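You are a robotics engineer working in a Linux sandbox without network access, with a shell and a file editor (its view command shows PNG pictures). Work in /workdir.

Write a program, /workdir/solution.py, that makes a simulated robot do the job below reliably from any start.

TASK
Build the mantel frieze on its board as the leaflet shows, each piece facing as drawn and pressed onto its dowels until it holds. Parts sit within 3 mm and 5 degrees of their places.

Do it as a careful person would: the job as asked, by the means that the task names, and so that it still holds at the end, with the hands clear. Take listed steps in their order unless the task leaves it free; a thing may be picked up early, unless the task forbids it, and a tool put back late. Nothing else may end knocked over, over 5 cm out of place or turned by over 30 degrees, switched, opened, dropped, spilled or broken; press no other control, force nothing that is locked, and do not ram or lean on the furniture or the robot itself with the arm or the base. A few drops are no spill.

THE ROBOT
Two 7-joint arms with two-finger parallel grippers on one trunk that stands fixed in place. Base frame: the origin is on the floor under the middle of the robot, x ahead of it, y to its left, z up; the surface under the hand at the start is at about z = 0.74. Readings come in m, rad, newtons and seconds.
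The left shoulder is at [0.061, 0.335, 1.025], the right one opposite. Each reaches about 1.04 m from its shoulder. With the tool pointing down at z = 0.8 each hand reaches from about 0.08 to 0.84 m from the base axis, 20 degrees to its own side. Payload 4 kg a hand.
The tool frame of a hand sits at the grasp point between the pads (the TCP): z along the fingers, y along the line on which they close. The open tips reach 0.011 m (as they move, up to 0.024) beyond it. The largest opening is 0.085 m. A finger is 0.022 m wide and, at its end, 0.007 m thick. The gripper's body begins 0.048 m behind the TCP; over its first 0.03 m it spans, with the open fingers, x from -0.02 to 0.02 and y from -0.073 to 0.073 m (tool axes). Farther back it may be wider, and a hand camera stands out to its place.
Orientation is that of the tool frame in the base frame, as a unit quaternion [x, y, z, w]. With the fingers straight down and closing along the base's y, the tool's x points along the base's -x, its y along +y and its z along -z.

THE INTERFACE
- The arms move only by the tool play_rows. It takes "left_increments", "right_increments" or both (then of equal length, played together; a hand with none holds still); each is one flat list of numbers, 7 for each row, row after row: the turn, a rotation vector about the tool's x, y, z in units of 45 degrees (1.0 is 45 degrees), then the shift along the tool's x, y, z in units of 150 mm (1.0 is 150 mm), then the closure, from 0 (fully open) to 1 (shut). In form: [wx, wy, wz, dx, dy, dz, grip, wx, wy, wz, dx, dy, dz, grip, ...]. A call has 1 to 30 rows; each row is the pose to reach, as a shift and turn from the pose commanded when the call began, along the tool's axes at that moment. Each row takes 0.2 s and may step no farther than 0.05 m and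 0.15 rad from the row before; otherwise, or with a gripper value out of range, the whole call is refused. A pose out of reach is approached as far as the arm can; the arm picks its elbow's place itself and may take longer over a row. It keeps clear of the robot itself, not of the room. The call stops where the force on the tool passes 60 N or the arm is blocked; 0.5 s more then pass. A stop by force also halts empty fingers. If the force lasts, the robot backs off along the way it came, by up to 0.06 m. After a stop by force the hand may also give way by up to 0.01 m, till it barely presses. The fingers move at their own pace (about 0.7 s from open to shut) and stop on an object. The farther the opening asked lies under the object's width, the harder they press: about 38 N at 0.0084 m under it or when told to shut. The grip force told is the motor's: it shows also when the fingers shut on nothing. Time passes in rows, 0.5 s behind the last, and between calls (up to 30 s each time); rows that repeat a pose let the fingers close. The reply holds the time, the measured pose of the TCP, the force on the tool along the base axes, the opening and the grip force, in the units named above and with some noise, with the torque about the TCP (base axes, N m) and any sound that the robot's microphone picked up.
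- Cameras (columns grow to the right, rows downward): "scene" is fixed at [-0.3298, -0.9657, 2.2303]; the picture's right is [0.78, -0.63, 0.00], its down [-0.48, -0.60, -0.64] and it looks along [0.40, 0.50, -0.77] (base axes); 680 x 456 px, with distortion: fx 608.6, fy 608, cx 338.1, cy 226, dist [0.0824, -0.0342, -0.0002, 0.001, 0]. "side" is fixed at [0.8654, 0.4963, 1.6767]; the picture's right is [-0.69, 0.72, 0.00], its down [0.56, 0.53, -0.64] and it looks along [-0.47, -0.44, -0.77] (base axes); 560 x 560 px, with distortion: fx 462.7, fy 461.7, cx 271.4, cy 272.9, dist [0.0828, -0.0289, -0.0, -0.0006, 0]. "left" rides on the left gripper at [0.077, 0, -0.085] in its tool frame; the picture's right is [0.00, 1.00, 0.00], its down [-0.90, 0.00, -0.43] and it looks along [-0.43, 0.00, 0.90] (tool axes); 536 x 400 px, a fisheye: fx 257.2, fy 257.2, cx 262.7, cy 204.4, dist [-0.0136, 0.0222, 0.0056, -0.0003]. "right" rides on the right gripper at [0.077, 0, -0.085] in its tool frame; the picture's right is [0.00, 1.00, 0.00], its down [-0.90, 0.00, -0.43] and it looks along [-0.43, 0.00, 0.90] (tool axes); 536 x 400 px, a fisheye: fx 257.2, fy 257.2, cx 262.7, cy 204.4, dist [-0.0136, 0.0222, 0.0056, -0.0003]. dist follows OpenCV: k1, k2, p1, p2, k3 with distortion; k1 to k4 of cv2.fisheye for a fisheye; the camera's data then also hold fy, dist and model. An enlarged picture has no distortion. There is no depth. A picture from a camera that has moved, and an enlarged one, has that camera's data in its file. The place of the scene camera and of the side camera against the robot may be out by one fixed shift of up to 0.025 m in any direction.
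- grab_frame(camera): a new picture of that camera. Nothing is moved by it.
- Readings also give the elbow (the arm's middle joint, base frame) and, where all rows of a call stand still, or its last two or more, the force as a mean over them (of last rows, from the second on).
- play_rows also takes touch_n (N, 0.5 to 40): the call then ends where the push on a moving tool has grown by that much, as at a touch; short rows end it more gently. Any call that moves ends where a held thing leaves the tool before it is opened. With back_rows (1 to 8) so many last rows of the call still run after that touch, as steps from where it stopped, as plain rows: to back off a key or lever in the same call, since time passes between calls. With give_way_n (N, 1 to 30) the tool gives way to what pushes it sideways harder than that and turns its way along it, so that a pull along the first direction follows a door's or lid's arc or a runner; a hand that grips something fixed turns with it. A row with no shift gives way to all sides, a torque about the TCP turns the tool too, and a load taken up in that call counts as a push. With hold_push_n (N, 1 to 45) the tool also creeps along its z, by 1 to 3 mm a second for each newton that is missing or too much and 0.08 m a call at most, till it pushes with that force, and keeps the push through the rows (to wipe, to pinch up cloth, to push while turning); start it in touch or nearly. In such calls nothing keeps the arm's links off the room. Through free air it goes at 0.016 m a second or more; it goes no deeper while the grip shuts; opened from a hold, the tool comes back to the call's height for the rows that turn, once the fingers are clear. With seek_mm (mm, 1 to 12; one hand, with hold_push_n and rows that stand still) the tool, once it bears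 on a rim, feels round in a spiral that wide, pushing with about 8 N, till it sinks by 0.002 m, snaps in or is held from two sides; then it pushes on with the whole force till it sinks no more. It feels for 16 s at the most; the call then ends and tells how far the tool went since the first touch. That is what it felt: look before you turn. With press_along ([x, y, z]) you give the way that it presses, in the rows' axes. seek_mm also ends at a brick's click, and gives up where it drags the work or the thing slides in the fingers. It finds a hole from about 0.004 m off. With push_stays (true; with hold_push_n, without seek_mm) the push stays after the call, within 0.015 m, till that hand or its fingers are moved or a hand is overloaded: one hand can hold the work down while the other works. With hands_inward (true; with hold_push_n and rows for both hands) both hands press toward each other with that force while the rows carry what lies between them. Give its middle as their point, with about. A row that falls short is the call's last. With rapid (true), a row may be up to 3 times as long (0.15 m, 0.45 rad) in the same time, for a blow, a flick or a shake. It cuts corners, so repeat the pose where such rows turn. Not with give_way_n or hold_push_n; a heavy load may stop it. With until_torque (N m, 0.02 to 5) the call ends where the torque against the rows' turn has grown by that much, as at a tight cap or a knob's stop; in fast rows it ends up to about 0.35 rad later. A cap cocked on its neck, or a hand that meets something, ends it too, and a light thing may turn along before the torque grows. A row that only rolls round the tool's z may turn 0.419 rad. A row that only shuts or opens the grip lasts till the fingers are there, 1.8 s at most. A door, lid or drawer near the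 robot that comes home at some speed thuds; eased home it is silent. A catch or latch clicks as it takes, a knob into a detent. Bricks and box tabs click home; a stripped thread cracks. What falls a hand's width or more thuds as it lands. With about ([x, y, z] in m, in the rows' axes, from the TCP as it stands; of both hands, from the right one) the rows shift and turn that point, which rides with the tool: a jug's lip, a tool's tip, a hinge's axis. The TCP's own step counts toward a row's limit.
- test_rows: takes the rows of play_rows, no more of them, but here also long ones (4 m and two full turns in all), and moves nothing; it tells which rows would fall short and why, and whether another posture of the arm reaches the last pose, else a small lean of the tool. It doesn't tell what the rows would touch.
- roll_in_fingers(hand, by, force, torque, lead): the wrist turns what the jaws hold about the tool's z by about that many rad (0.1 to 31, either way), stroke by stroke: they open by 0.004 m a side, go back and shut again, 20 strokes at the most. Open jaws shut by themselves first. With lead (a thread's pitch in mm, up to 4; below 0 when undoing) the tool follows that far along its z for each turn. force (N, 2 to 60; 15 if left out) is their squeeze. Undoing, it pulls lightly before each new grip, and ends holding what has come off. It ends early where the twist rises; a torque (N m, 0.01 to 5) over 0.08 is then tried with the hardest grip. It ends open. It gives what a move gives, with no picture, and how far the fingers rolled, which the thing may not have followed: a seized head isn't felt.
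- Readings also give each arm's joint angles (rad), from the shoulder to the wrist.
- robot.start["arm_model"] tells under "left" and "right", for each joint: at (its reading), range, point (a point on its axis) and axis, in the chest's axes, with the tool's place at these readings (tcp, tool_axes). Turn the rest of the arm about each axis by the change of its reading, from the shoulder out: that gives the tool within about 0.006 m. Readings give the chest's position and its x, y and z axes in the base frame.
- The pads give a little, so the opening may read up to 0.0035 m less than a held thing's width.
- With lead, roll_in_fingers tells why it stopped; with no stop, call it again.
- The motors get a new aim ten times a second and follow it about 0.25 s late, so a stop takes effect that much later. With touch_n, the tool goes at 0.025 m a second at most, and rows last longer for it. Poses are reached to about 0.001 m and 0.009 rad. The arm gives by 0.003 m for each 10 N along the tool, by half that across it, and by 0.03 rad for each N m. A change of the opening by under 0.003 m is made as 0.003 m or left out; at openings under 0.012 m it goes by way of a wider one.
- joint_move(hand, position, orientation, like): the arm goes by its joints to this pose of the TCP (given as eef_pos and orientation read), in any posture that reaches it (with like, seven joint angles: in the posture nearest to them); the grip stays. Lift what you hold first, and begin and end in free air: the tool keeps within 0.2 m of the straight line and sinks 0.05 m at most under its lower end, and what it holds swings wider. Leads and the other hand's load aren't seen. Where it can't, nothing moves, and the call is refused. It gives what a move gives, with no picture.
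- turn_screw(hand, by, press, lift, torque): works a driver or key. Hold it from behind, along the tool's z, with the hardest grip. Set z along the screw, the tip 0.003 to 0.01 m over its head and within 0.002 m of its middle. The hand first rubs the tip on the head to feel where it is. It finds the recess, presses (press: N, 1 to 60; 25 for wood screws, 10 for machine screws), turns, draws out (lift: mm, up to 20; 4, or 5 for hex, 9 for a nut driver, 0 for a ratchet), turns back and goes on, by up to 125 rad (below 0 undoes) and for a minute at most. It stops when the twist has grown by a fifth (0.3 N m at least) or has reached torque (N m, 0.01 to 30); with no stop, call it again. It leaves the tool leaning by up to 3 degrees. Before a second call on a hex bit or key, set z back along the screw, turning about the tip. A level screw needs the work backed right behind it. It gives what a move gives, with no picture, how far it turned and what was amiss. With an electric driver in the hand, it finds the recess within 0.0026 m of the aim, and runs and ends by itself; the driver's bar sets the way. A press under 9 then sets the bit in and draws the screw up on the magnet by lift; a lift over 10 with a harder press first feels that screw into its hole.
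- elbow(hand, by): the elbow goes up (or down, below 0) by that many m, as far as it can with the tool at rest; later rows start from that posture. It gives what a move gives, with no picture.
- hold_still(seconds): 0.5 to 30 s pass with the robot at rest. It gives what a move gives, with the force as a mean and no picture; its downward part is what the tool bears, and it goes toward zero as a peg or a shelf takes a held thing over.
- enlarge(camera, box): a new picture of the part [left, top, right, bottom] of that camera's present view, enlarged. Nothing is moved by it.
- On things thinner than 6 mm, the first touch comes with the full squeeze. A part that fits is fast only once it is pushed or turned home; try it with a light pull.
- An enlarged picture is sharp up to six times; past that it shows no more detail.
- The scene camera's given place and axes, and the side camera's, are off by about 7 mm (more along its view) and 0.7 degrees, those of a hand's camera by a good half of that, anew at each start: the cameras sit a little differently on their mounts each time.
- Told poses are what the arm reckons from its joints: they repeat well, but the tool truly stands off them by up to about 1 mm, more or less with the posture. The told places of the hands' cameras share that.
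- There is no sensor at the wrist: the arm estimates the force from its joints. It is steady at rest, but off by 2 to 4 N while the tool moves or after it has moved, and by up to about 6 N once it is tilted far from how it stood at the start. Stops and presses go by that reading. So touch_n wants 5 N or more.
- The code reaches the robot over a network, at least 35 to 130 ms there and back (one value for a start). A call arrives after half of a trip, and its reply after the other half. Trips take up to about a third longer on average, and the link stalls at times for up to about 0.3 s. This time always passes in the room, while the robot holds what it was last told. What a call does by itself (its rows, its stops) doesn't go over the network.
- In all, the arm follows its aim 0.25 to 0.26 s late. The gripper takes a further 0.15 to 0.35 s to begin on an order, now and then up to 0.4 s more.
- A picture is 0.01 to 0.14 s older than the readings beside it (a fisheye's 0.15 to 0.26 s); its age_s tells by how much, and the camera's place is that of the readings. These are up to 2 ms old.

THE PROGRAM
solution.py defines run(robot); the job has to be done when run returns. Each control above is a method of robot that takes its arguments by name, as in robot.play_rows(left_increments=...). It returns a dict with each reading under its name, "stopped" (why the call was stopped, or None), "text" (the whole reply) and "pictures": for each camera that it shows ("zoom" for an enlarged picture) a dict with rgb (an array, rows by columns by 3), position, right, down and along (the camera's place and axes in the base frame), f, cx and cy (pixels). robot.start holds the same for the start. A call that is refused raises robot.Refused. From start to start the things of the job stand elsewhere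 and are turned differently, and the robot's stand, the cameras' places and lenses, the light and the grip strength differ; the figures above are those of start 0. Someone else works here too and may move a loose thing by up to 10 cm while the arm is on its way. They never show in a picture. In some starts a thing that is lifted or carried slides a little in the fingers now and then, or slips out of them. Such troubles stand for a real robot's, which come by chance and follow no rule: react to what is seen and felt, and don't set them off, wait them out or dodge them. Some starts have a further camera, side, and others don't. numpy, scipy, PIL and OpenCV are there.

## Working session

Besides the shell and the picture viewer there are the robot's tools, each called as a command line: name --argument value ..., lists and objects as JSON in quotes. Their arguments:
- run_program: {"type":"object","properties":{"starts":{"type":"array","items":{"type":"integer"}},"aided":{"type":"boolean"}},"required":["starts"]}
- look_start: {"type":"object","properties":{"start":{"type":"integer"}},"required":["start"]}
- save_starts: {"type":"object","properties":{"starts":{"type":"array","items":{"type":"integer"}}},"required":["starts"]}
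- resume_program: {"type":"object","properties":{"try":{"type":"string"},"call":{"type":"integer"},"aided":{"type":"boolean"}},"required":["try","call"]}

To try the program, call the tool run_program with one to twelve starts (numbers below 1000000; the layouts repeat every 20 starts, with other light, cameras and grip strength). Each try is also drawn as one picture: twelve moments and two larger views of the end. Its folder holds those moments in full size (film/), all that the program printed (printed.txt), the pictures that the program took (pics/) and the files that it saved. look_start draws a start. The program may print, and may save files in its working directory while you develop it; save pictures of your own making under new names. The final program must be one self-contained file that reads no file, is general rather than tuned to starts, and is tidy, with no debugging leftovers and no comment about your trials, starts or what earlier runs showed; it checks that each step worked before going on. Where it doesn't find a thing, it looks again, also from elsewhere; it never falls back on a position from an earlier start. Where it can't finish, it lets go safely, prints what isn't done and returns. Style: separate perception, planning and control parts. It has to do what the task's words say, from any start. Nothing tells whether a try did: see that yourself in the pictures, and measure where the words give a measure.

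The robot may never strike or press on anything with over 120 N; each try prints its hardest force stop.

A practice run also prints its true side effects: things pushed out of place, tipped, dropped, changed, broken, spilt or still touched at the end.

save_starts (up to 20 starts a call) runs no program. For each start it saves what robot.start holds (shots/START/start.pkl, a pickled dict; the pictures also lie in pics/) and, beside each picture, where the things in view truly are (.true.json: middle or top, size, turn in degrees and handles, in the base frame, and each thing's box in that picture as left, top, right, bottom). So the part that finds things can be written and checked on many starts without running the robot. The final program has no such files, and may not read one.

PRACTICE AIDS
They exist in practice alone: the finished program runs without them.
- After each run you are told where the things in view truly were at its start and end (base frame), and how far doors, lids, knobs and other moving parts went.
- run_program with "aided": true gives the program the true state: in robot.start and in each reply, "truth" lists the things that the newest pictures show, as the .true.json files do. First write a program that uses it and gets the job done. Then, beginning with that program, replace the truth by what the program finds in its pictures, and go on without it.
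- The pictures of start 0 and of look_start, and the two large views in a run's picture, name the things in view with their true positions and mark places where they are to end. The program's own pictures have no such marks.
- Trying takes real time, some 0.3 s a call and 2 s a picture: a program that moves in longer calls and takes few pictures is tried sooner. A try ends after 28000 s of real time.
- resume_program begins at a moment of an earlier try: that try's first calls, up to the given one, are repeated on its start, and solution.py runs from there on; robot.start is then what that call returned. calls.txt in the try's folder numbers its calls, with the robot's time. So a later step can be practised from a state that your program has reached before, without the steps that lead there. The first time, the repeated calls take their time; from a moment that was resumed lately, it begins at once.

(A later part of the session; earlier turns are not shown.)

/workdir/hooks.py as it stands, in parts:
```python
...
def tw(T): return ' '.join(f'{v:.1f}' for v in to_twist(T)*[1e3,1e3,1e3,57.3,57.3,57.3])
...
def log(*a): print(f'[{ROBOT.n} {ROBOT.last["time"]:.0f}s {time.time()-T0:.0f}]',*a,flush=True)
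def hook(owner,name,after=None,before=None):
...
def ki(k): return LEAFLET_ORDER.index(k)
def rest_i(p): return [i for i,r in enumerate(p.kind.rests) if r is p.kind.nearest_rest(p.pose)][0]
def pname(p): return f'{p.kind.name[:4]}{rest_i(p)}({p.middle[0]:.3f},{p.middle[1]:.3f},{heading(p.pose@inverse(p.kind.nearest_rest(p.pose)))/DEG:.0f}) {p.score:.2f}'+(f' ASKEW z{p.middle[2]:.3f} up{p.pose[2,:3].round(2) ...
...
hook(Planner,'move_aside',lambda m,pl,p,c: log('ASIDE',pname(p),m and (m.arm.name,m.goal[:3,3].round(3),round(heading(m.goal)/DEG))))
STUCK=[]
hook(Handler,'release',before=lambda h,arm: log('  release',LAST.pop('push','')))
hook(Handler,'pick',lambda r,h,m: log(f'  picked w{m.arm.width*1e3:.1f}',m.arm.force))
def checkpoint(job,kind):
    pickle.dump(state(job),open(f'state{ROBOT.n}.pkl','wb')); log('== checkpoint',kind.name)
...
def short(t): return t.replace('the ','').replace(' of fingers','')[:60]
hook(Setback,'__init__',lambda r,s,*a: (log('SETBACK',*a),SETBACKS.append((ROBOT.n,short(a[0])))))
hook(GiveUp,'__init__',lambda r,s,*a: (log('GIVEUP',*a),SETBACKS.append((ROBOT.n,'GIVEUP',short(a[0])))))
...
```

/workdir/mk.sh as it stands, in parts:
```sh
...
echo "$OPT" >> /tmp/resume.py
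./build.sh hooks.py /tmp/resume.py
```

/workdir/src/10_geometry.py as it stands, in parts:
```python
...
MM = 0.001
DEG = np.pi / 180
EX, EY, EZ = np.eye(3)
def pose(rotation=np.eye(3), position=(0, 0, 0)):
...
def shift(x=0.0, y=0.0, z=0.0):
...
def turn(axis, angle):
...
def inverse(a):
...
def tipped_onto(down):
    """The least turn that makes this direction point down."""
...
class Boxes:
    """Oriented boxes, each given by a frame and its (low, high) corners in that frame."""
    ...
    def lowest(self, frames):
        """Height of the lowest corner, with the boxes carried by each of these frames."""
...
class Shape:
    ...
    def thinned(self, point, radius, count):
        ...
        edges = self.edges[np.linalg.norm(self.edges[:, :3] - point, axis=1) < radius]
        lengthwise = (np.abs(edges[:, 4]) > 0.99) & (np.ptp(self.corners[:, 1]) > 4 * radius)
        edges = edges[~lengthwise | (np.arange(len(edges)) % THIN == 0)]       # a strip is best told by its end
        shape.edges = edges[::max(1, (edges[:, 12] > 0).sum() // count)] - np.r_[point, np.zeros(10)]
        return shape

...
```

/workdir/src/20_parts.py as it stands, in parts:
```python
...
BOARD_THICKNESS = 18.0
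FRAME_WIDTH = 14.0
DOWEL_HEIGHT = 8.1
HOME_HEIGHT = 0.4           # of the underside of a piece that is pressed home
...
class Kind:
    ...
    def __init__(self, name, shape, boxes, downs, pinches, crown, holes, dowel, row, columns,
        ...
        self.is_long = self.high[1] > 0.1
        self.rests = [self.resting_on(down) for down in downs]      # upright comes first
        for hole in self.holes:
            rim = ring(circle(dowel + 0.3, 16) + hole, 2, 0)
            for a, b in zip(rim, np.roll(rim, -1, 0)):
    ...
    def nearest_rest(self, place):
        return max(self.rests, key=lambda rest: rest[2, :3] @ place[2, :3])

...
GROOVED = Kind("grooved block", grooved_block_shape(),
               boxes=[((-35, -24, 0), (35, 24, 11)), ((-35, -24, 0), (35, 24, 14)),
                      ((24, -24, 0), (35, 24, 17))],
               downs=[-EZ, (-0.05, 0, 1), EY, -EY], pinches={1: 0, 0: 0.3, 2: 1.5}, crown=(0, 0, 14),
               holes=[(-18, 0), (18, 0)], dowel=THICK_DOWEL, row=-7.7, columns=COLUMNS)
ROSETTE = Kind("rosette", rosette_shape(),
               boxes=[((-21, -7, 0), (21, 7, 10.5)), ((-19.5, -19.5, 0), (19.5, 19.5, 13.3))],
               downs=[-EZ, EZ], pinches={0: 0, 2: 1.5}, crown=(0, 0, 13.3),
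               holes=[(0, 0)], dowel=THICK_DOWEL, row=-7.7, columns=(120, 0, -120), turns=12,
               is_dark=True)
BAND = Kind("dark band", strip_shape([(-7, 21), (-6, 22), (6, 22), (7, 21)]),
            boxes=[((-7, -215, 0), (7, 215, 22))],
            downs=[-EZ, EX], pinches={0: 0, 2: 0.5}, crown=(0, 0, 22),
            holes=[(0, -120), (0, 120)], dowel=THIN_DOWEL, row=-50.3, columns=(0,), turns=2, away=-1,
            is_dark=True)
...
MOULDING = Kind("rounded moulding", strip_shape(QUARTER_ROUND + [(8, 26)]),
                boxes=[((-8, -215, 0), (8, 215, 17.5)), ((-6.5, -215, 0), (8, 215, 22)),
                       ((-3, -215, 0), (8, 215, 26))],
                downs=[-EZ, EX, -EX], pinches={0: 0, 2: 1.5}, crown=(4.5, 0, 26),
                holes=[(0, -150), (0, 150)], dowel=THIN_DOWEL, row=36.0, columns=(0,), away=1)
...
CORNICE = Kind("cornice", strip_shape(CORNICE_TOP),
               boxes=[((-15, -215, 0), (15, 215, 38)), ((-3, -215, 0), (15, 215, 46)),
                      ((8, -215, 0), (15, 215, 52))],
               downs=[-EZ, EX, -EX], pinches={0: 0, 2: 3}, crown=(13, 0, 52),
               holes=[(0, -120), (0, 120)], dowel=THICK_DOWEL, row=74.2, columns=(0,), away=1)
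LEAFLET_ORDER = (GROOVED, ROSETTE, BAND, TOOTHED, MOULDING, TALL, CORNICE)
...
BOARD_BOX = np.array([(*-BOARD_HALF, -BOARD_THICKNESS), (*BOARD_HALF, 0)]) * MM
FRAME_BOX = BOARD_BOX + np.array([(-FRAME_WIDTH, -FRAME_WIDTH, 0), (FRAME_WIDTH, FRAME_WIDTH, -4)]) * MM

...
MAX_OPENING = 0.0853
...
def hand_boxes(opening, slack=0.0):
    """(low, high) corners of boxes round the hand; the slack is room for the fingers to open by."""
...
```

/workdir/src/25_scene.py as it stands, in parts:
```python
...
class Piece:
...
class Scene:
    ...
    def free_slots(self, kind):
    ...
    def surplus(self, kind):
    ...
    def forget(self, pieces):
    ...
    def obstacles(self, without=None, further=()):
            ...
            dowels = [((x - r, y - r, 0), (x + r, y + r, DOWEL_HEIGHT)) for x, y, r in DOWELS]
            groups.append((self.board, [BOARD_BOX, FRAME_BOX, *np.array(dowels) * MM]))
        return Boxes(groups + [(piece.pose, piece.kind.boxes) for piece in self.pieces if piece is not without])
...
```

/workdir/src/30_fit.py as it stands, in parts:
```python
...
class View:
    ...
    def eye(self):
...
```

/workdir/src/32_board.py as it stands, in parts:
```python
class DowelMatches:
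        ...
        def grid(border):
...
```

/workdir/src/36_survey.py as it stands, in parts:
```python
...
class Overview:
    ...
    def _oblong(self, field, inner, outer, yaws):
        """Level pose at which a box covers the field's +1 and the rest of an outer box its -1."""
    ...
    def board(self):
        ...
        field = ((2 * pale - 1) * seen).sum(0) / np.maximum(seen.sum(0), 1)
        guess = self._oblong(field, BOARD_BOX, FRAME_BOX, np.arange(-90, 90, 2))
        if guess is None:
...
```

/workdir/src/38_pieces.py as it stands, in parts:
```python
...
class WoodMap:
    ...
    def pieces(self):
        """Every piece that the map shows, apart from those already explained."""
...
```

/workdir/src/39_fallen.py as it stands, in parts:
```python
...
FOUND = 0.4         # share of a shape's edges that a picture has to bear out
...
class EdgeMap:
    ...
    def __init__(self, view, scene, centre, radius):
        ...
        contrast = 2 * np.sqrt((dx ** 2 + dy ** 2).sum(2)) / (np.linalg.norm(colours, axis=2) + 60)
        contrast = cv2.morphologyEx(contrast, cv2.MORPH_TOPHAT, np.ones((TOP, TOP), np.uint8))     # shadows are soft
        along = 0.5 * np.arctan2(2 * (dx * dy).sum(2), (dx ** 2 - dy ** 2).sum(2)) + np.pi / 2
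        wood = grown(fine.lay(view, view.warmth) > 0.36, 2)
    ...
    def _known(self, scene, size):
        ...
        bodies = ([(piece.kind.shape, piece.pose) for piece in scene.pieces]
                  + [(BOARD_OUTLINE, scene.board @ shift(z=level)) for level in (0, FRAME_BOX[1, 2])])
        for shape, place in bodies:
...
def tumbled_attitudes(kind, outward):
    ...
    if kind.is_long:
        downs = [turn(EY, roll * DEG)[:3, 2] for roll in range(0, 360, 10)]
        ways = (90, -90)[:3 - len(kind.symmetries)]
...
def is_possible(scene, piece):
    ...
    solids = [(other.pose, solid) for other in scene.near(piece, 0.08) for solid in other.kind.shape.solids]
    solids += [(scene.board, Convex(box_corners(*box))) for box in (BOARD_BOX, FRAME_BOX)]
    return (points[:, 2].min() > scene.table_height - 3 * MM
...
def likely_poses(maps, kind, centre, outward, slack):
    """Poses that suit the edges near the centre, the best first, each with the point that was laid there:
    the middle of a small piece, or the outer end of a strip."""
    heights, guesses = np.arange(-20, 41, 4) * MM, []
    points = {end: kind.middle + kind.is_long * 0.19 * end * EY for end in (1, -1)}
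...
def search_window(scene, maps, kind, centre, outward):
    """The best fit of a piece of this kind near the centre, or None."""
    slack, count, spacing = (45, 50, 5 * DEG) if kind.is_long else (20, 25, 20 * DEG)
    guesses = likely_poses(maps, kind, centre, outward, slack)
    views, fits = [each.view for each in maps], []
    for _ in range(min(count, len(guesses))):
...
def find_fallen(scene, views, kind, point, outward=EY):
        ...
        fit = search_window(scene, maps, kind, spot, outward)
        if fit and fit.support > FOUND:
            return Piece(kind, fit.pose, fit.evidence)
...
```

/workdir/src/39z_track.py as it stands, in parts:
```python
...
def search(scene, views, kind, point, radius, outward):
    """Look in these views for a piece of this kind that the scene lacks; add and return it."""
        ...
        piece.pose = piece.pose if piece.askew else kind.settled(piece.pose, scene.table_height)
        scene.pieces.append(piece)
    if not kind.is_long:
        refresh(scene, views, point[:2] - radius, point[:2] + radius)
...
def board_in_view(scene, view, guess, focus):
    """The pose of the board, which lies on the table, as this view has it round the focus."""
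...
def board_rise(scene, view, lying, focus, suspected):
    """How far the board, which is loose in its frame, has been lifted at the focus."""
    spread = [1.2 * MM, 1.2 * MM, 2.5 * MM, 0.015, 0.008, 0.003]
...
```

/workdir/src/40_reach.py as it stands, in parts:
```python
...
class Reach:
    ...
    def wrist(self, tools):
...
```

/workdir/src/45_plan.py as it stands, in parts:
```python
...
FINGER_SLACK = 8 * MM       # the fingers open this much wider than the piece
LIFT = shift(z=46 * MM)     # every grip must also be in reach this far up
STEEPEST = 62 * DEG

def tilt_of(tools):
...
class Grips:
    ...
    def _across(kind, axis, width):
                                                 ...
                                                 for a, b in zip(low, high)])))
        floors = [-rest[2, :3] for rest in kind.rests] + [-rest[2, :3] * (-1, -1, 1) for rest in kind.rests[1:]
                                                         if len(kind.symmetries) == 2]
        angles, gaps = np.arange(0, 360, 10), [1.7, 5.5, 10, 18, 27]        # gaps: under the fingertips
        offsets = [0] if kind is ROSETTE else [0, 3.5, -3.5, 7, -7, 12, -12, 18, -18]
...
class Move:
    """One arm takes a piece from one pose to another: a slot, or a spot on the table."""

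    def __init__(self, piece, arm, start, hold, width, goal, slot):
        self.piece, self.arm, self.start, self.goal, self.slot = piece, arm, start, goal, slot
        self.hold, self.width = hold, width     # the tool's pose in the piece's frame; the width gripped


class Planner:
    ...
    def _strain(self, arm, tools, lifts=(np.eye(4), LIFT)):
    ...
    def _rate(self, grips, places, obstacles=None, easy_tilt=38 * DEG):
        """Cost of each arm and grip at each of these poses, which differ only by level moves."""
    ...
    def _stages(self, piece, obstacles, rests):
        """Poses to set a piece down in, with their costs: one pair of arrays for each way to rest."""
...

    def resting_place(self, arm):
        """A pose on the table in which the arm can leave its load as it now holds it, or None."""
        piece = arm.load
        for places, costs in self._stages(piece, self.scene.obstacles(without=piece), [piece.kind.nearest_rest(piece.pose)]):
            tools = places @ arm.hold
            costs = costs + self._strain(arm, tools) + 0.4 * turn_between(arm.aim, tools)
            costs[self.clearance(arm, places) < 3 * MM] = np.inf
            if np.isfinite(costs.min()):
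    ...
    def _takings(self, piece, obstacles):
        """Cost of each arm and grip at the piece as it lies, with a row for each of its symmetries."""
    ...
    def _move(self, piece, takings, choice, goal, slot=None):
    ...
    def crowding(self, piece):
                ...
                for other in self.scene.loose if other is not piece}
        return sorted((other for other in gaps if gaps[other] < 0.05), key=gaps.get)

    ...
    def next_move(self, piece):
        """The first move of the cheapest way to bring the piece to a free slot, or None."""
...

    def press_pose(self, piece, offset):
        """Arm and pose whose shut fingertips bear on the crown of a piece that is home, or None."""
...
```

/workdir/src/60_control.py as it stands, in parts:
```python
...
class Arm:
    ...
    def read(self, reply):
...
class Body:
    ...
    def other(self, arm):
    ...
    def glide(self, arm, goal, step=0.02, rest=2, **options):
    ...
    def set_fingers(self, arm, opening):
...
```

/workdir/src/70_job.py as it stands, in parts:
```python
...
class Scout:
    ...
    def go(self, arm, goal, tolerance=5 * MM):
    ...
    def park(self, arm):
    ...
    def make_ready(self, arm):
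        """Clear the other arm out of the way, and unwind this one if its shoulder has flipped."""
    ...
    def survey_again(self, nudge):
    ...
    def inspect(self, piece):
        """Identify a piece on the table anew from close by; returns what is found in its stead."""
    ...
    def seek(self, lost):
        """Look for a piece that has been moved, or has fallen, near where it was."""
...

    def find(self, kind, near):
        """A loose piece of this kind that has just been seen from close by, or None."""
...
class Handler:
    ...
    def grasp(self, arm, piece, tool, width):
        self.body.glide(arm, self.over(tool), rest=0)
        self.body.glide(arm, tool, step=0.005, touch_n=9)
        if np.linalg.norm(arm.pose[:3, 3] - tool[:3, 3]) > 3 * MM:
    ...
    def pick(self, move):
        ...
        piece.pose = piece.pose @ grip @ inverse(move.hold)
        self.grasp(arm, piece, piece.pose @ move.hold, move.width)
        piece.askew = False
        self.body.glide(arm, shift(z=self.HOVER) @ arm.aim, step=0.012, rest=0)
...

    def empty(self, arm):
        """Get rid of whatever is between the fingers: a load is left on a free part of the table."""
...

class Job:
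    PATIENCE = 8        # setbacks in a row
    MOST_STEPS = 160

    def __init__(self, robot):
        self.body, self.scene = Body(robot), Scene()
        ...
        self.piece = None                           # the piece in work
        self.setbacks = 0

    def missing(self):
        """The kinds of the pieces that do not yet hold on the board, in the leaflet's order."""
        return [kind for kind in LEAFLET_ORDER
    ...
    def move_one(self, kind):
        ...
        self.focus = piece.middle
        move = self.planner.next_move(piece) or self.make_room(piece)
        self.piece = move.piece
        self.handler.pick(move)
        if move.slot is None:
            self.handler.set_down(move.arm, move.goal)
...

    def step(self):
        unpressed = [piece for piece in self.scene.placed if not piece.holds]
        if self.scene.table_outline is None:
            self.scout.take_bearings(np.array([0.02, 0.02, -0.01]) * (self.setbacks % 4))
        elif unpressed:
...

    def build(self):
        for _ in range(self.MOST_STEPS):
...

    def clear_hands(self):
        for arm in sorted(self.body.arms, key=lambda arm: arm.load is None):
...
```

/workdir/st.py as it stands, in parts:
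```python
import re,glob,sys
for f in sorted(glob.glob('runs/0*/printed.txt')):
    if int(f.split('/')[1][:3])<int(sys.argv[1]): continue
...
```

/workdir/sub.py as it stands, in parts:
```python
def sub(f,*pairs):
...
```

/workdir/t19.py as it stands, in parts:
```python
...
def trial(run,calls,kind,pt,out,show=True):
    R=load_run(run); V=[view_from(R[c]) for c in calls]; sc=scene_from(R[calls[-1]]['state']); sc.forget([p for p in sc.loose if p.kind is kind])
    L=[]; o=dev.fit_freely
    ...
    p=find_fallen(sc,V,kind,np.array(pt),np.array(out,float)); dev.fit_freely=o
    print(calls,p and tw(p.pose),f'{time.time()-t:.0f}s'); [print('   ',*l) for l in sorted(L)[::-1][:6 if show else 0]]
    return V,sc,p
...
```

View /workdir/v/a.png

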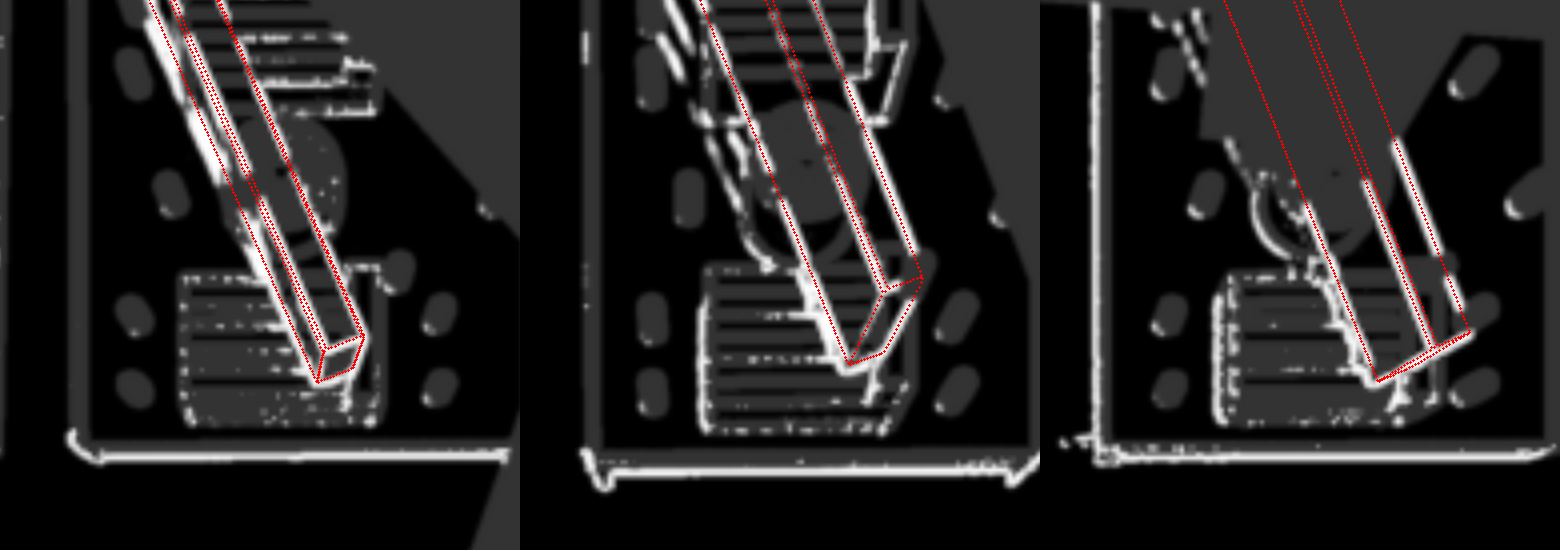

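```bash
cd /workdir; cat > ed1.py <<'EOF'
from sub import *
f='src/39_fallen.py'
sub(f,'''    heights, guesses = np.arange(-20, 41, 4) * MM, []''','''    heights, guesses = maps[0].grid.height - centre[2] + np.arange(-20, 41, 4) * MM, []''',
'''    slack, count, spacing = (45, 50, 5 * DEG) if kind.is_long else (20, 25, 20 * DEG)
    guesses = likely_poses(maps, kind, centre, outward, slack)
''','''    slacks, count, spacing = ((50, 18), 36, 5 * DEG) if kind.is_long else ((22, 10), 25, 20 * DEG)
    for slack in slacks:
        guesses = likely_poses(maps, kind, centre, outward, slack)
        centre = np.median([point for _, point in guesses[:7]], 0)
''')
EOF
python3 ed1.py; cat > t21.py <<'EOF'
from t19 import *
for dev.TOP,dev.THIN in ((7,2),(7,4),(7,8),(31,4)):
    V,sc,p=trial('024_start14',[326,328,331],BAND,(0.558,0.214,.74),(0,1,0))
for v in V: print(tw(inverse(sc.board)@board_in_view(sc,v,sc.board,np.array([.6,.17,.76]))))
EOF
python3 t21.py
```

```text
[326, 328, 331] 535.2 -2.0 785.4 8.7 1.9 155.6 17s
    0.91 0.79 535.2 -2.0 785.4 8.7 1.9 155.6 from 546.9 -2.4 778.0 -0.0 0.0 159.0 True
    0.90 0.79 535.1 -2.0 785.4 8.6 2.0 155.6 from 550.2 -4.6 778.1 -13.9 2.6 158.5 True
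    0.90 0.78 535.1 -2.0 785.4 8.6 2.0 155.6 from 536.0 0.7 774.1 13.6 -2.9 155.5 True
    0.88 0.81 537.9 -2.2 806.0 174.6 -37.4 -11.1 from 546.6 -3.2 799.8 174.6 -32.4 15.3 True
    0.84 0.74 539.4 -2.9 804.2 175.3 -36.7 -11.2 from 546.9 -0.9 800.0 -177.0 32.8 0.0 True
    0.81 0.81 538.3 -2.8 805.6 174.7 -37.6 -14.5 from 539.5 -0.9 795.8 -173.4 36.9 15.2 True
[326, 328, 331] 535.1 -2.0 785.4 8.6 2.0 155.6 14s
    0.90 0.79 535.1 -2.0 785.4 8.6 2.0 155.6 from 550.2 -4.6 778.1 -13.9 2.6 158.5 True
    0.90 0.78 535.1 -2.0 785.4 8.6 2.0 155.6 from 545.4 -2.4 778.0 -0.0 0.0 159.0 True
    0.90 0.78 535.1 -2.0 785.4 8.6 2.0 155.6 from 536.0 0.7 774.1 13.6 -2.9 155.5 True
    0.88 0.81 537.9 -2.2 806.0 174.6 -37.4 -11.1 from 546.6 -3.2 799.8 174.6 -32.4 15.3 True
    0.81 0.81 538.3 -2.8 805.6 174.7 -37.6 -14.5 from 537.7 -1.6 796.0 -176.1 37.4 0.0 True
    0.75 0.65 541.8 -4.1 801.2 -176.1 35.6 10.6 from 548.7 -4.6 795.8 -174.6 32.4 15.3 True
[326, 328, 331] 535.1 -2.0 785.4 8.6 2.0 155.6 12s
    0.91 0.79 535.1 -2.0 785.4 8.6 2.0 155.6 from 537.7 -3.1 774.0 -0.0 0.0 156.0 True
    0.90 0.79 535.1 -2.0 785.4 8.6 2.0 155.6 from 548.7 -4.6 778.1 -13.9 2.6 158.5 True
    0.78 0.67 541.1 -3.8 802.1 175.9 -35.9 -10.8 from 550.4 -6.7 795.3 -170.9 31.7 30.1 True
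    0.71 0.61 544.4 -5.1 798.3 -175.6 34.1 10.1 from 546.9 -5.4 796.0 -177.0 32.8 0.0 False
    0.69 0.56 539.4 -3.6 798.2 -174.0 36.6 14.4 from 538.0 -2.4 795.8 -173.4 36.9 15.2 True
    0.64 0.57 546.8 -5.8 794.7 -173.3 32.6 16.8 from 552.0 -7.4 794.5 -166.0 30.8 44.5 False
[326, 328, 331] 535.2 -2.0 785.4 8.7 1.9 155.6 14s
    0.91 0.79 535.2 -2.0 785.4 8.7 1.9 155.6 from 546.9 -2.4 778.0 -0.0 0.0 159.0 True
    0.90 0.79 535.1 -2.0 785.4 8.7 1.9 155.6 from 545.1 -3.2 774.1 13.9 -2.6 158.5 True
    0.90 0.79 535.1 -2.0 785.4 8.6 2.0 155.6 from 550.2 -4.6 778.1 -13.9 2.6 158.5 True
    0.89 0.82 537.6 -2.0 806.3 174.5 -37.4 -10.4 from 545.1 -3.2 799.8 174.6 -32.4 15.3 True
    0.81 0.81 538.3 -2.8 805.6 174.7 -37.6 -14.5 from 537.7 -1.6 796.0 -176.1 37.4 0.0 True
    0.75 0.65 541.8 -4.1 801.2 -176.1 35.6 10.6 from 548.7 -4.6 795.8 -174.6 32.4 15.3 True
-0.4 0.7 -0.2 0.0 -0.0 0.1
-1.0 0.2 -0.5 0.1 0.0 0.0
-1.2 0.7 -0.3 0.0 0.0 0.0
```

```bash
cd /workdir; cat > ed1.py <<'EOF'
from sub import *
f='src/39_fallen.py'
sub(f,'''        contrast = cv2.morphologyEx(contrast, cv2.MORPH_TOPHAT, np.ones((TOP, TOP), np.uint8))     # shadows are soft
''','','for roll in range(0, 360, 10)]','for roll in range(-130, 131, 10)]',
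'((50, 18), 36, 5 * DEG)','((50, 18), 30, 5 * DEG)')
sub('src/10_geometry.py',between('src/10_geometry.py','        lengthwise = ','        shape.edges = edges[::max'),'')
EOF
python3 ed1.py; cat > t22.py <<'EOF'
from t19 import *
import re
for f in sorted(glob.glob('runs/0*/printed.txt')):
    run=f.split('/')[1]
    if len(sys.argv)>1 and not re.search(sys.argv[1],run): continue
    L=open(f).read().split('\n'); n=0
    for i,l in enumerate(L):
        m=re.search(r'SEARCH (\[.*?\]) (\d) (\(.*?\)) (\(.*?\)) -> (.*)',l)
        if m and any('window' in x for x in L[i-3:i]):
            n+=1
            if n>3: break
            print(run,m[5],'|',[x for x in L[i-3:i] if 'window' in x][-1].split(']')[-1])
            try: V,sc,p=trial(run,eval(m[1]),LEAFLET_ORDER[int(m[2])],eval(m[3]),eval(m[4]),False)
            except Exception as e: print(repr(e))
EOF
sed -i 's/sc.forget(\[p for p in sc.loose if p.kind is kind\])/sc.forget([p for p in sc.loose if p.kind is kind and kind.is_long])/; s/print(calls,p and tw(p.pose),/print("     ",calls,p and (tw(p.pose),round(float(p.score),3)),/' t19.py; timeout 570 python3 t22.py
```

```text
020_start5 groo0(0.749,0.276,-17) 0.62 |  0.78 0.620 749.0 276.4 740.2 -0.1 0.8 -16.7
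      [160, 162, 164] ('749.1 276.4 740.0 0.0 0.0 -16.5', 0.611) 28s
021_start11 dark0(0.386,0.024,-0) 0.56 |  0.77 0.558 385.7 24.3 740.8 -0.0 0.2 -0.0
FileNotFoundError(2, 'No such file or directory')
021_start11 dark0(0.386,0.024,-0) 0.57 ASKEW z0.752 up[-0. -0.  1.] |  0.77 0.566 385.6 24.4 741.2 -0.1 0.2 -0.0
FileNotFoundError(2, 'No such file or directory')
021_start11 dark0(0.385,0.024,-0) 0.65 |  0.69 0.653 385.6 24.5 739.4 0.2 -1.6 -0.1
FileNotFoundError(2, 'No such file or directory')
021_start6 groo2(0.507,-0.144,80) 0.15 ASKEW z0.770 up[ 0.21 -0.88  0.43] |  0.43 0.153 514.6 -144.7 766.1 -44.4 -52.2 64.6
FileNotFoundError(2, 'No such file or directory')
021_start6 groo2(0.448,-0.148,87) 0.16 ASKEW z0.771 up[-0.15 -0.96  0.25] |  0.42 0.160 456.1 -148.6 769.0 -66.2 -51.0 78.3
FileNotFoundError(2, 'No such file or directory')
021_start7 None |  0.22 0.011 538.9 66.5 782.1 -107.7 2.5 -142.9
      [715, 717, 719] ('544.0 74.7 792.0 -1.3 -6.3 -1.1', 0.077) 18s
021_start7 None |  0.33 0.037 532.7 -119.7 787.3 -73.7 -9.9 -1.6
      [723, 728, 733] None 42s
021_start9 roun0(0.378,0.066,0) 0.38 |  0.79 0.378 378.9 66.0 739.9 0.0 -1.7 0.2
      [509, 511, 513] ('397.2 67.6 750.2 0.2 -90.1 -0.1', 0.189) 32s
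021_start9 roun0(0.378,0.066,0) 0.32 |  0.78 0.322 378.3 66.0 739.9 0.0 -0.0 0.2
      [525, 527, 529] ('397.7 67.4 750.8 0.2 -90.1 0.1', 0.212) 29s
021_start9 roun0(0.378,0.066,0) 0.34 |  0.81 0.336 378.4 66.2 739.8 0.1 -0.3 0.2
      [541, 543, 545] None 29s
023_start9 roun2(0.382,0.066,-0) 0.36 ASKEW z0.750 up[ 0.72  0.   -0.69] |  0.59 0.357 391.6 66.4 759.1 0.2 -134.0 -0.2
      [506, 508, 510] ('371.7 66.3 748.3 -127.0 -0.1 -127.0', 0.198) 28s
023_start9 roun1(0.378,0.066,-171) 0.47 ASKEW z0.752 up[-0.01  0.   -1.  ] |  0.69 0.474 377.8 65.7 765.1 179.9 0.2 -0.8
      [519, 521, 524] ('370.1 66.0 749.0 -134.8 -0.0 -119.0', 0.261) 28s
023_start9 roun2(0.378,0.066,163) 0.42 ASKEW z0.753 up[ 0.  0. -1.] |  0.69 0.418 377.9 65.8 765.9 180.0 0.2 0.3
      [533, 535, 538] ('370.6 66.0 749.5 -133.1 -0.2 -121.0', 0.242) 27s
024_start14 rose0(0.599,-0.114,86) 0.45 ASKEW z0.772 up[-0.28 -0.17  0.94] |  0.78 0.450 599.6 -115.8 765.3 -20.3 5.9 86.3
      [260, 262, 264] ('599.5 -115.7 765.2 -19.3 7.5 96.4', 0.449) 9s
024_start14 dark1(0.552,-0.008,-20) 0.21 ASKEW z0.781 up[-0.95  0.02 -0.32] |  0.44 0.210 542.1 -4.1 784.9 20.2 107.2 -13.0
      [326, 328, 331] ('537.6 -2.0 806.3 174.5 -37.4 -10.4', 0.494) 11s
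024_start14 dark0(0.512,-0.006,-0) 0.28 ASKEW z0.750 up[ 0.   -0.01  1.  ] |  0.49 0.279 512.1 -6.5 739.1 -0.3 -0.1 -0.1
      [401, 403, 407] ('494.2 7.2 803.8 175.1 -1.0 34.7', 0.122) 11s
024_start15 groo0(0.484,0.192,-174) 0.60 |  0.81 0.603 483.7 191.6 740.0 0.0 -0.0 -173.8
      [96, 101, 105] ('483.6 191.6 739.9 -0.0 0.0 6.1', 0.419) 27s
024_start15 rose0(0.587,0.137,-108) 0.28 ASKEW z0.779 up[-0.01  0.01  1.  ] |  0.78 0.282 587.1 136.6 772.7 0.9 -0.1 -107.6
      [268, 273, 275] ('587.1 136.6 772.7 -0.3 -0.8 95.6', 0.282) 8s
024_start15 tall1(0.692,0.005,3) 0.20 ASKEW z0.765 up[-1.  0.  0.] |  0.79 0.197 675.0 3.7 765.2 -2.3 89.9 2.3
      [792, 794, 799] ('675.0 3.7 765.2 -2.3 89.9 2.3', 0.197) 15s
024_start16 groo0(0.724,0.284,93) 0.61 ASKEW z0.763 up[0.1  0.15 0.98] |  0.77 0.605 722.4 284.4 754.4 11.1 2.5 93.2
      [147, 149, 151] ('722.4 284.4 754.4 11.0 2.3 93.2', 0.606) 27s
024_start16 groo0(0.590,0.504,116) 0.48 |  0.78 0.480 589.7 504.0 739.5 0.1 -0.1 116.4
      [220, 222, 224] ('589.7 504.0 739.5 0.1 -0.1 116.4', 0.479) 33s
024_start16 toot2(0.491,0.137,-1) 0.25 |  0.76 0.245 482.8 137.4 746.8 0.7 90.1 -0.7
      [467, 469, 473] ('482.8 137.4 746.8 0.7 90.1 -0.7', 0.245) 49s
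```

```bash
cd /workdir; sed -i 's/downs = \[turn(EY, roll \* DEG)\[:3, 2\] for/downs = [-turn(EY, roll * DEG)[:3, 2] for/' src/39_fallen.py; (timeout 570 python3 t22.py "start9|start14" | grep "^  " &  python3 -c "
from t19 import *
import dev
o=dev.likely_poses
def lp(maps,kind,c,out,slack):
    G=o(maps,kind,c,out,slack); print(c,slack,[ (i,tw(g[0])) for i,g in enumerate(G) if g[0][2,2]>0.97][:6]); return G
dev.likely_poses=lp
trial('024_start15',[96,101,105],GROOVED,eval(open('runs/024_start15/printed.txt').read().split('SEARCH [96, 101, 105] 0 ')[1].split(')')[0]+')'),(0,1,0))"; wait)
```

```text
[0.481  0.1875 0.7654] 22 [(0, '484.7 189.2 741.0 -8.9 -11.6 -167.4'), (1, '486.3 190.6 740.9 -9.0 -0.6 179.8'), (2, '485.5 193.9 741.1 -0.3 -20.1 178.9'), (4, '485.5 192.0 740.9 -0.0 0.0 180.0'), (13, '483.0 190.9 741.0 10.7 11.3 179.3'), (23, '486.3 192.2 740.9 8.3 1.5 -167.8')]
[0.4855 0.192  0.7494] 10 [(0, '484.8 192.1 740.9 -9.0 -0.6 179.8'), (1, '484.0 192.0 740.9 -0.0 0.0 180.0'), (2, '484.0 193.9 741.1 -0.3 -20.1 178.9'), (7, '483.2 189.2 741.0 -8.9 -11.6 -167.4'), (8, '483.0 189.4 737.0 10.7 11.3 179.3'), (12, '484.8 192.2 740.9 8.3 1.5 -167.8')]
      [96, 101, 105] ('483.6 191.6 739.9 -0.0 0.0 6.1', 0.419) 38s
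    0.24 0.82 483.7 191.6 739.9 0.2 -0.3 -173.8 from 483.4 189.0 741.4 6.2 31.9 177.1 False
    0.24 0.81 483.7 191.6 739.9 0.4 -0.1 -173.8 from 484.8 192.1 740.9 -9.0 -0.6 179.8 False
    0.24 0.80 483.7 191.7 740.0 0.0 0.3 -173.8 from 480.0 193.8 745.3 26.9 -2.8 178.0 False
    0.24 0.80 483.7 191.7 739.9 0.2 0.4 -173.8 from 480.3 194.3 737.5 -19.9 26.0 -165.0 False
    0.21 0.69 483.9 191.6 752.3 178.6 9.7 -8.9 from 486.1 192.3 753.4 167.0 10.3 -22.8 False
    0.19 0.63 484.0 191.1 753.8 10.0 -175.5 -6.1 from 484.2 190.1 757.7 -15.6 178.2 20.1 False
      [509, 511, 513] ('378.2 66.0 739.9 0.0 -0.1 0.2', 0.333) 38s
      [525, 527, 529] ('378.3 66.0 739.9 0.0 0.0 0.2', 0.329) 27s
      [541, 543, 545] ('378.3 66.2 739.9 0.1 -0.1 0.2', 0.335) 29s
      [506, 508, 510] ('378.5 65.8 739.1 0.1 -0.1 0.2', 0.363) 30s
      [519, 521, 524] ('377.7 65.8 739.1 0.1 0.2 0.1', 0.461) 29s
      [533, 535, 538] ('378.2 65.8 739.7 0.0 0.0 0.1', 0.412) 30s
      [260, 262, 264] ('599.5 -115.7 765.2 -19.3 7.5 96.4', 0.449) 11s
      [326, 328, 331] ('535.1 -2.0 785.4 8.6 2.0 155.6', 0.602) 15s
      [401, 403, 407] ('505.0 17.5 781.7 -86.6 1.7 157.7', 0.185) 15s
```

```bash
cd /workdir; grep -n FRAME_BOX src/*.py | cut -c1-170; cat > ed1.py <<'EOF'
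from sub import *
sub('src/20_parts.py',between('src/20_parts.py','FRAME_BOX = ','\n\n'),
'''FENCE_BOXES = [BOARD_BOX + np.array([(-x, -y, 0), (x, y, FENCE_LEVEL)]) * MM for x, y in np.eye(2) * FENCE_WIDTH]''',
'FRAME_WIDTH = 14.0\n','FENCE_WIDTH = 14.0          # the board lies loose between four fences\nFENCE_LEVEL = -4.0\n')
sub('src/25_scene.py','[BOARD_BOX, FRAME_BOX, *np','[BOARD_BOX, *FENCE_BOXES, *np','(BOARD_BOX, FRAME_BOX)','(BOARD_BOX, *FENCE_BOXES)')
sub('src/39_fallen.py','(BOARD_BOX, FRAME_BOX)','(BOARD_BOX, *FENCE_BOXES)','(0, FRAME_BOX[1, 2])','(0, FENCE_LEVEL * MM)')
sub('src/36_survey.py','''        guess = self._oblong(field, BOARD_BOX, FRAME_BOX, np''','''        fenced = np.min(FENCE_BOXES, (0, 1)), np.max(FENCE_BOXES, (0, 1))
        guess = self._oblong(field, BOARD_BOX, fenced, np''')
sub('src/39z_track.py','which is loose in its frame','which is loose between its fences')
EOF
python3 ed1.py;  timeout 570 python3 t22.py "start15"
```

```text
src/20_parts.py:176:FRAME_BOX = BOARD_BOX + np.array([(-FRAME_WIDTH, -FRAME_WIDTH, 0), (FRAME_WIDTH, FRAME_WIDTH, -4)]) * MM
src/25_scene.py:68:            groups.append((self.board, [BOARD_BOX, FRAME_BOX, *np.array(dowels) * MM]))
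src/25_scene.py:75:        board = [(self.board, Convex(box_corners(*box)), 2 * MM) for box in (BOARD_BOX, FRAME_BOX)]
src/36_survey.py:91:        guess = self._oblong(field, BOARD_BOX, FRAME_BOX, np.arange(-90, 90, 2))
src/39_fallen.py:39:                  + [(BOARD_OUTLINE, scene.board @ shift(z=level)) for level in (0, FRAME_BOX[1, 2])])
src/39_fallen.py:109:    solids += [(scene.board, Convex(box_corners(*box))) for box in (BOARD_BOX, FRAME_BOX)]
024_start15 groo0(0.484,0.192,-174) 0.60 |  0.81 0.603 483.7 191.6 740.0 0.0 -0.0 -173.8
      [96, 101, 105] ('483.7 191.6 740.0 0.0 -0.0 -173.8', 0.603) 33s
024_start15 rose0(0.587,0.137,-108) 0.28 ASKEW z0.779 up[-0.01  0.01  1.  ] |  0.78 0.282 587.1 136.6 772.7 0.9 -0.1 -107.6
      [268, 273, 275] ('587.1 136.6 772.7 -0.3 -0.8 95.6', 0.282) 10s
024_start15 tall1(0.692,0.005,3) 0.20 ASKEW z0.765 up[-1.  0.  0.] |  0.79 0.197 675.0 3.7 765.2 -2.3 89.9 2.3
      [792, 794, 799] ('675.0 3.7 765.2 -2.3 89.9 2.3', 0.197) 17s
```

```bash
cd /workdir; cat > ed1.py <<'EOF'
from sub import *
sub('src/20_parts.py',
'''# upright comes first
''','''# upright comes first
        self.all_rests = [rest @ symmetry for rest in self.rests for symmetry in self.symmetries]
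''','max(self.rests, key=lambda rest: rest[2, :3] @ place[2, :3])','max(self.all_rests, key=lambda rest: rest[2, :3] @ place[2, :3])')
sub('src/39_fallen.py','fit.support > FOUND:','fit.support > FOUND + 0.15:')
sub('src/39z_track.py','''        scene.pieces.append(piece)
''','''        piece.inspected = piece.askew
        scene.pieces.append(piece)
''')
f='src/45_plan.py'
sub(f,
'''    """One arm takes a piece from one pose to another: a slot, or a spot on the table."""
''','''    """One arm takes a piece from one pose to another: a slot, a spot on the table, or the other hand."""
''',
'''the width gripped
''','''the width gripped
        self.onward = None                      # the other hand's move
''',
'''        floors = [-rest[2, :3] for rest in kind.rests] + [-rest[2, :3] * (-1, -1, 1) for rest in kind.rests[1:]
                                                         if len(kind.symmetries) == 2]
''','''        floors = np.unique([-rest[2, :3].round(6) + 0.0 for rest in kind.all_rests], axis=0)
''',
between(f,'    def resting_place','            tools = places @ arm.hold'),
'''    def resting_place(self, arm):
        """A pose on the table in which the arm can leave its load as it now holds it, or None."""
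        piece, hand = arm.load, Boxes([(np.eye(4), hand_boxes(arm.width, FINGER_SLACK))])
        tools = np.array(piece.kind.all_rests) @ arm.hold
        rest = piece.kind.all_rests[np.argmin(tilt_of(tools) + np.maximum(-hand.lowest(tools), 0) / (5 * MM))]
        for places, costs in self._stages(piece, self.scene.obstacles(without=piece), [rest]):
''',
'''for other in gaps if gaps[other] < 0.05), key''','''for other in gaps if gaps[other] < 0.04), key''',
'''    def press_pose(self''','''    def handover(self, piece):
        """A move that stands a toppled piece up by passing it from hand to hand, or None."""
        kind, obstacles = piece.kind, self.scene.obstacles(without=piece)
        grips, takings = self.grips[kind], self._takings(piece, obstacles)
        if piece.pose[2, 2] > 0.7 or not np.isfinite(takings).any():
            return None
        for places, extras in self._stages(piece, obstacles, kind.rests[:1]):
            some = np.argsort(self._rate(grips, places).min(1) + extras)[:150:5]
            leavings = self._rate(grips, places[some], obstacles) + extras[some, None]
            first, last = takings.min(0).reshape(2, -1), leavings.min(0).reshape(2, -1) + grips.costs
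            ways = [(*way, giver) for giver in (0, 1)
                    for way in self._meetings(kind, self.arms[giver], first[giver], last[1 - giver], obstacles)]
            if ways:
                _, give, take, symmetry, meeting, giver = min(ways, key=lambda way: way[0])
                move = self._move(piece, takings, giver * len(grips.poses) + give, meeting)
                goal = places[some[leavings[:, (1 - giver) * len(grips.poses) + take].argmin()]] @ inverse(symmetry)
                move.onward = Move(piece, self.arms[1 - giver], meeting, symmetry @ grips.poses[take],
                                   grips.widths[take], goal, None)
                return move
        return None

    def _meetings(self, kind, giver, first, last, obstacles):
        """Pairs of grips that keep clear of each other, each as (cost, the giver's grip, the taker's grip,
        the symmetry that this goes with, the piece's pose in the air)."""
        grips, taker = self.grips[kind], self.arms[1 - self.arms.index(giver)]
        body = Boxes([(np.eye(4), kind.boxes)])
        spots = np.array([shift(x, 0, self.scene.table_height + 0.17) @ turn(EZ, yaw)
                          for x in (0.38, 0.45, 0.52) for yaw in np.arange(24) * 15 * DEG])
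        for give in np.argsort(first)[:min(np.isfinite(first).sum(), 120)]:
            giving = Boxes([(grips.poses[give], hand_boxes(grips.widths[give], FINGER_SLACK))])
            for (width, members), symmetry in itertools.product(grips.groups, kind.symmetries):
                members = members[np.argsort(last[members])[:min(np.isfinite(last[members]).sum(), 120)]]
                tools = symmetry @ grips.poses[members]
                gaps = Boxes([(np.eye(4), hand_boxes(width, FINGER_SLACK))]).gaps(tools, giving, 0.02)
                costs = np.where(gaps > 8 * MM, last[members] - gaps / 0.01, np.inf)
                if not np.isfinite(costs).any():
                    continue
                holds = grips.poses[give], tools[costs.argmin()]
                places = spots @ tipped_onto(holds[0][:3, 2] + holds[1][:3, 2]) @ shift(*-kind.middle)
                apart = (giver.reach.wrist(places @ holds[0]) - taker.reach.wrist(places @ holds[1]))[:, 1] * giver.side
                strain = sum(self._strain(arm, places @ hold, (np.eye(4),)) + arm.reach.strain(places @ hold @ STAND_OFF)
                             for arm, hold in zip((giver, taker), holds))
                strain = np.where((apart > 0.25) & (body.gaps(places, obstacles, 0.04) > 0.03), strain - 4 * apart, np.inf)
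                if np.isfinite(strain).any():
                    yield (first[give] + costs.min() + strain.min(), give, members[costs.argmin()], symmetry,
                           places[strain.argmin()])

    def press_pose(self''',
'STEEPEST = 62','STAND_OFF = shift(z=-0.1)   # along the tool: from where a hand comes in to take over from the other\nSTEEPEST = 62')
f='src/70_job.py'
sub(f,
between(f,'    def find(self','\n\n# ====='),
'''    def search_further(self, kind):
        """Look for a piece that the scene lacks: each step of this generator looks somewhere else."""
        yield self.survey_again((0.03, 0, -0.02))
        for x, y in ((0.04, 0), (-0.06, 0), (-0.16, 0)) if kind.is_long else ((0, 0.17), (0, 0), (0, -0.17)):
            yield self.seek(Piece(kind, self.scene.board @ shift(x, y)))
        yield self.survey_again((-0.03, 0.04, -0.04))

    def candidates(self, kind):
        """The loose pieces of this kind, or else those that may have been taken for another kind."""
        loose = self.scene.loose
        return ([piece for piece in loose if piece.kind is kind]
                or [piece for piece in loose if piece.kind.is_long == kind.is_long
                    and self.scene.surplus(piece.kind) > 0 and not piece.inspected and not piece.askew])

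    def find(self, kind, near):
        """A loose piece of this kind that has just been seen from close by, or None."""
        searches = self.search_further(kind)
        for _ in range(30):
            if not self.candidates(kind) and not any(self.candidates(kind) for _ in searches):
                break
            piece = min(self.candidates(kind), key=lambda piece: np.linalg.norm(piece.middle - near) - piece.askew)
            if piece.askew and piece.inspected:
                piece.inspected = False     # whatever is done next may shift it
                return piece
            found = [] if piece.askew else self.inspect(piece)
            for new in found:
                if new.kind is kind:
                    return new
            if not found:
                self.seek(piece)
        return None
''',
'''        self.body.glide(arm, self.over(tool), rest=0)
        self.body.glide(arm, tool, step=0.005''','''        self.body.glide(arm, tool, step=0.005''',
'''        self.grasp(arm, piece, piece.pose @ move.hold, move.width)
''','''        self.body.glide(arm, self.over(piece.pose @ move.hold), rest=0)
        self.grasp(arm, piece, piece.pose @ move.hold, move.width)
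''',
'''    def empty(self, arm):''','''    def pass_on(self, move):
        """Carry the load to where the other hand takes it, and draw back."""
        giver, taker, piece = move.arm, move.onward.arm, move.piece
        self.carry(giver, move.goal)
        self.sight_load(giver, False, search=True)
        tool = piece.pose @ move.onward.hold
        self.scout.make_ready(taker)
        taker.opening = min(move.onward.width + FINGER_SLACK, MAX_OPENING)
        self.scout.go(taker, tool @ STAND_OFF)
        try:
            self.body.glide(taker, tool @ shift(z=-self.HOVER), rest=0)
            self.grasp(taker, piece, tool, move.onward.width)
        finally:
            idle = giver if taker.load else taker
            idle.load = None
            self.body.set_fingers(idle, max(idle.opening, idle.width + FINGER_SLACK))
            self.body.glide(idle, idle.aim @ STAND_OFF, step=0.012)
        self.scout.park(giver)

    def empty(self, arm):''',
between(f,'class Job:','    def __init__(self, robot)'),'''class Job:
    PATIENCE = 20       # steps for one piece

''',
'''        self.setbacks = 0

    def missing''','''
    def missing''',
'''self.planner.next_move(piece) or self.make_room(piece)
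        self.piece = move.piece
        self.handler.pick(move)
''','''self.planner.next_move(piece) or self.planner.handover(piece) or self.make_room(piece)
        self.piece = move.piece
        self.handler.pick(move)
        if move.onward:
            self.handler.pass_on(move)
            move = move.onward
''',
'def step(self):','def step(self, attempt):','(self.setbacks % 4)','(attempt % 4)',
between(f,'    def build(self)','    def clear_hands'),
'''    def fit_next(self):
        """Work on until one more piece holds."""
        count, trouble = len(self.missing()), None
        for attempt in range(self.PATIENCE):
            try:
                if trouble:
                    self.recover()
                self.step(attempt)
                trouble = None
            except Setback as setback:
                trouble = setback
            if len(self.missing()) < count:
                return
        raise GiveUp(trouble or f"the {self.missing()[0].name} gets no nearer to its place")

    def build(self):
        while self.missing():
            self.fit_next()

''')
sub('hooks.py',"if r is p.kind.nearest_rest(p.pose)][0]","if any(np.allclose(r@s,p.kind.nearest_rest(p.pose)) for s in p.kind.symmetries)][0]",
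"short(a[0])","short(str(a[0]))",
"STUCK=[]\n","""STUCK=[]
hook(Planner,'handover',lambda m,pl,p: log('HANDOVER',pname(p),m and (m.arm.name,f'w{m.width*1e3:.0f}/{m.onward.width*1e3:.0f}',tw(m.goal),'holds',tw(m.hold),'|',tw(m.onward.hold),'to',tw(m.onward.goal))))
hook(Handler,'grasp',lambda r,h,arm,*a: h.body.other(arm).load and log('  both hold',arm.width,arm.force,h.body.other(arm).force))
""")
EOF
python3 ed1.py; cat > t23.py <<'EOF'
from t16 import *
sc,arms,pl=setup('024_start14',336); print([len(g.poses) for g in pl.grips.values()])
sc.forget([p for p in sc.loose if p.kind is BAND or (p.kind is GROOVED)]); base=list(sc.pieces)
for k,rests,x,y in ((BAND,BAND.all_rests[2:],0.35,0),(MOULDING,MOULDING.rests[1:],0.39,0),(CORNICE,CORNICE.rests[1:],0.46,0),(ROSETTE,ROSETTE.rests[1:]*2,0.5,0.35)):
    for rest in rests:
        sc.pieces=[p for p in base if not (p.slot is None and p.kind.is_long and LEAFLET_ORDER.index(p.kind)<=LEAFLET_ORDER.index(k))]
        p=Piece(k,shift(x,y,sc.table_height)@rest); sc.pieces.append(p); y=-y; t=time.time()
        m=pl.next_move(p) if sc.free_slots(k) else None; t1=time.time()
        m=m or pl.handover(p)
        print(k.name,f'{t1-t:.0f}+{time.time()-t1:.0f}s',m and m.onward and (m.arm.name,f'w{m.width*1e3:.0f}/{m.onward.width*1e3:.0f}',[round(tilt_of(T)/DEG) for T in (m.start@m.hold,m.goal@m.hold,m.goal@m.onward.hold,m.onward.goal@m.onward.hold)],tw(m.goal),'|',tw(m.hold),'|',tw(m.onward.hold),'|',tw(m.onward.goal)),flush=True)
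EOF
python3 t23.py
```

```text
[4260, 48, 1586, 5364, 1512, 8204, 2654]
dark band 0+3s None
dark band 0+3s None
rounded moulding 0+2s None
rounded moulding 0+2s None
cornice 1+2s None
cornice 1+2s None
rosette 0+1s ('right', 'w42/42', [30, 75, 75, 0], '520.0 -6.4 908.3 -75.0 0.0 0.0', '|', '0.0 -10.7 -13.3 -23.5 -23.5 -87.8', '|', '-0.0 0.0 24.0 180.0 -0.0 0.0', '|', '474.0 349.0 740.0 -0.0 0.0 -150.0')
rosette 0+0s None
```

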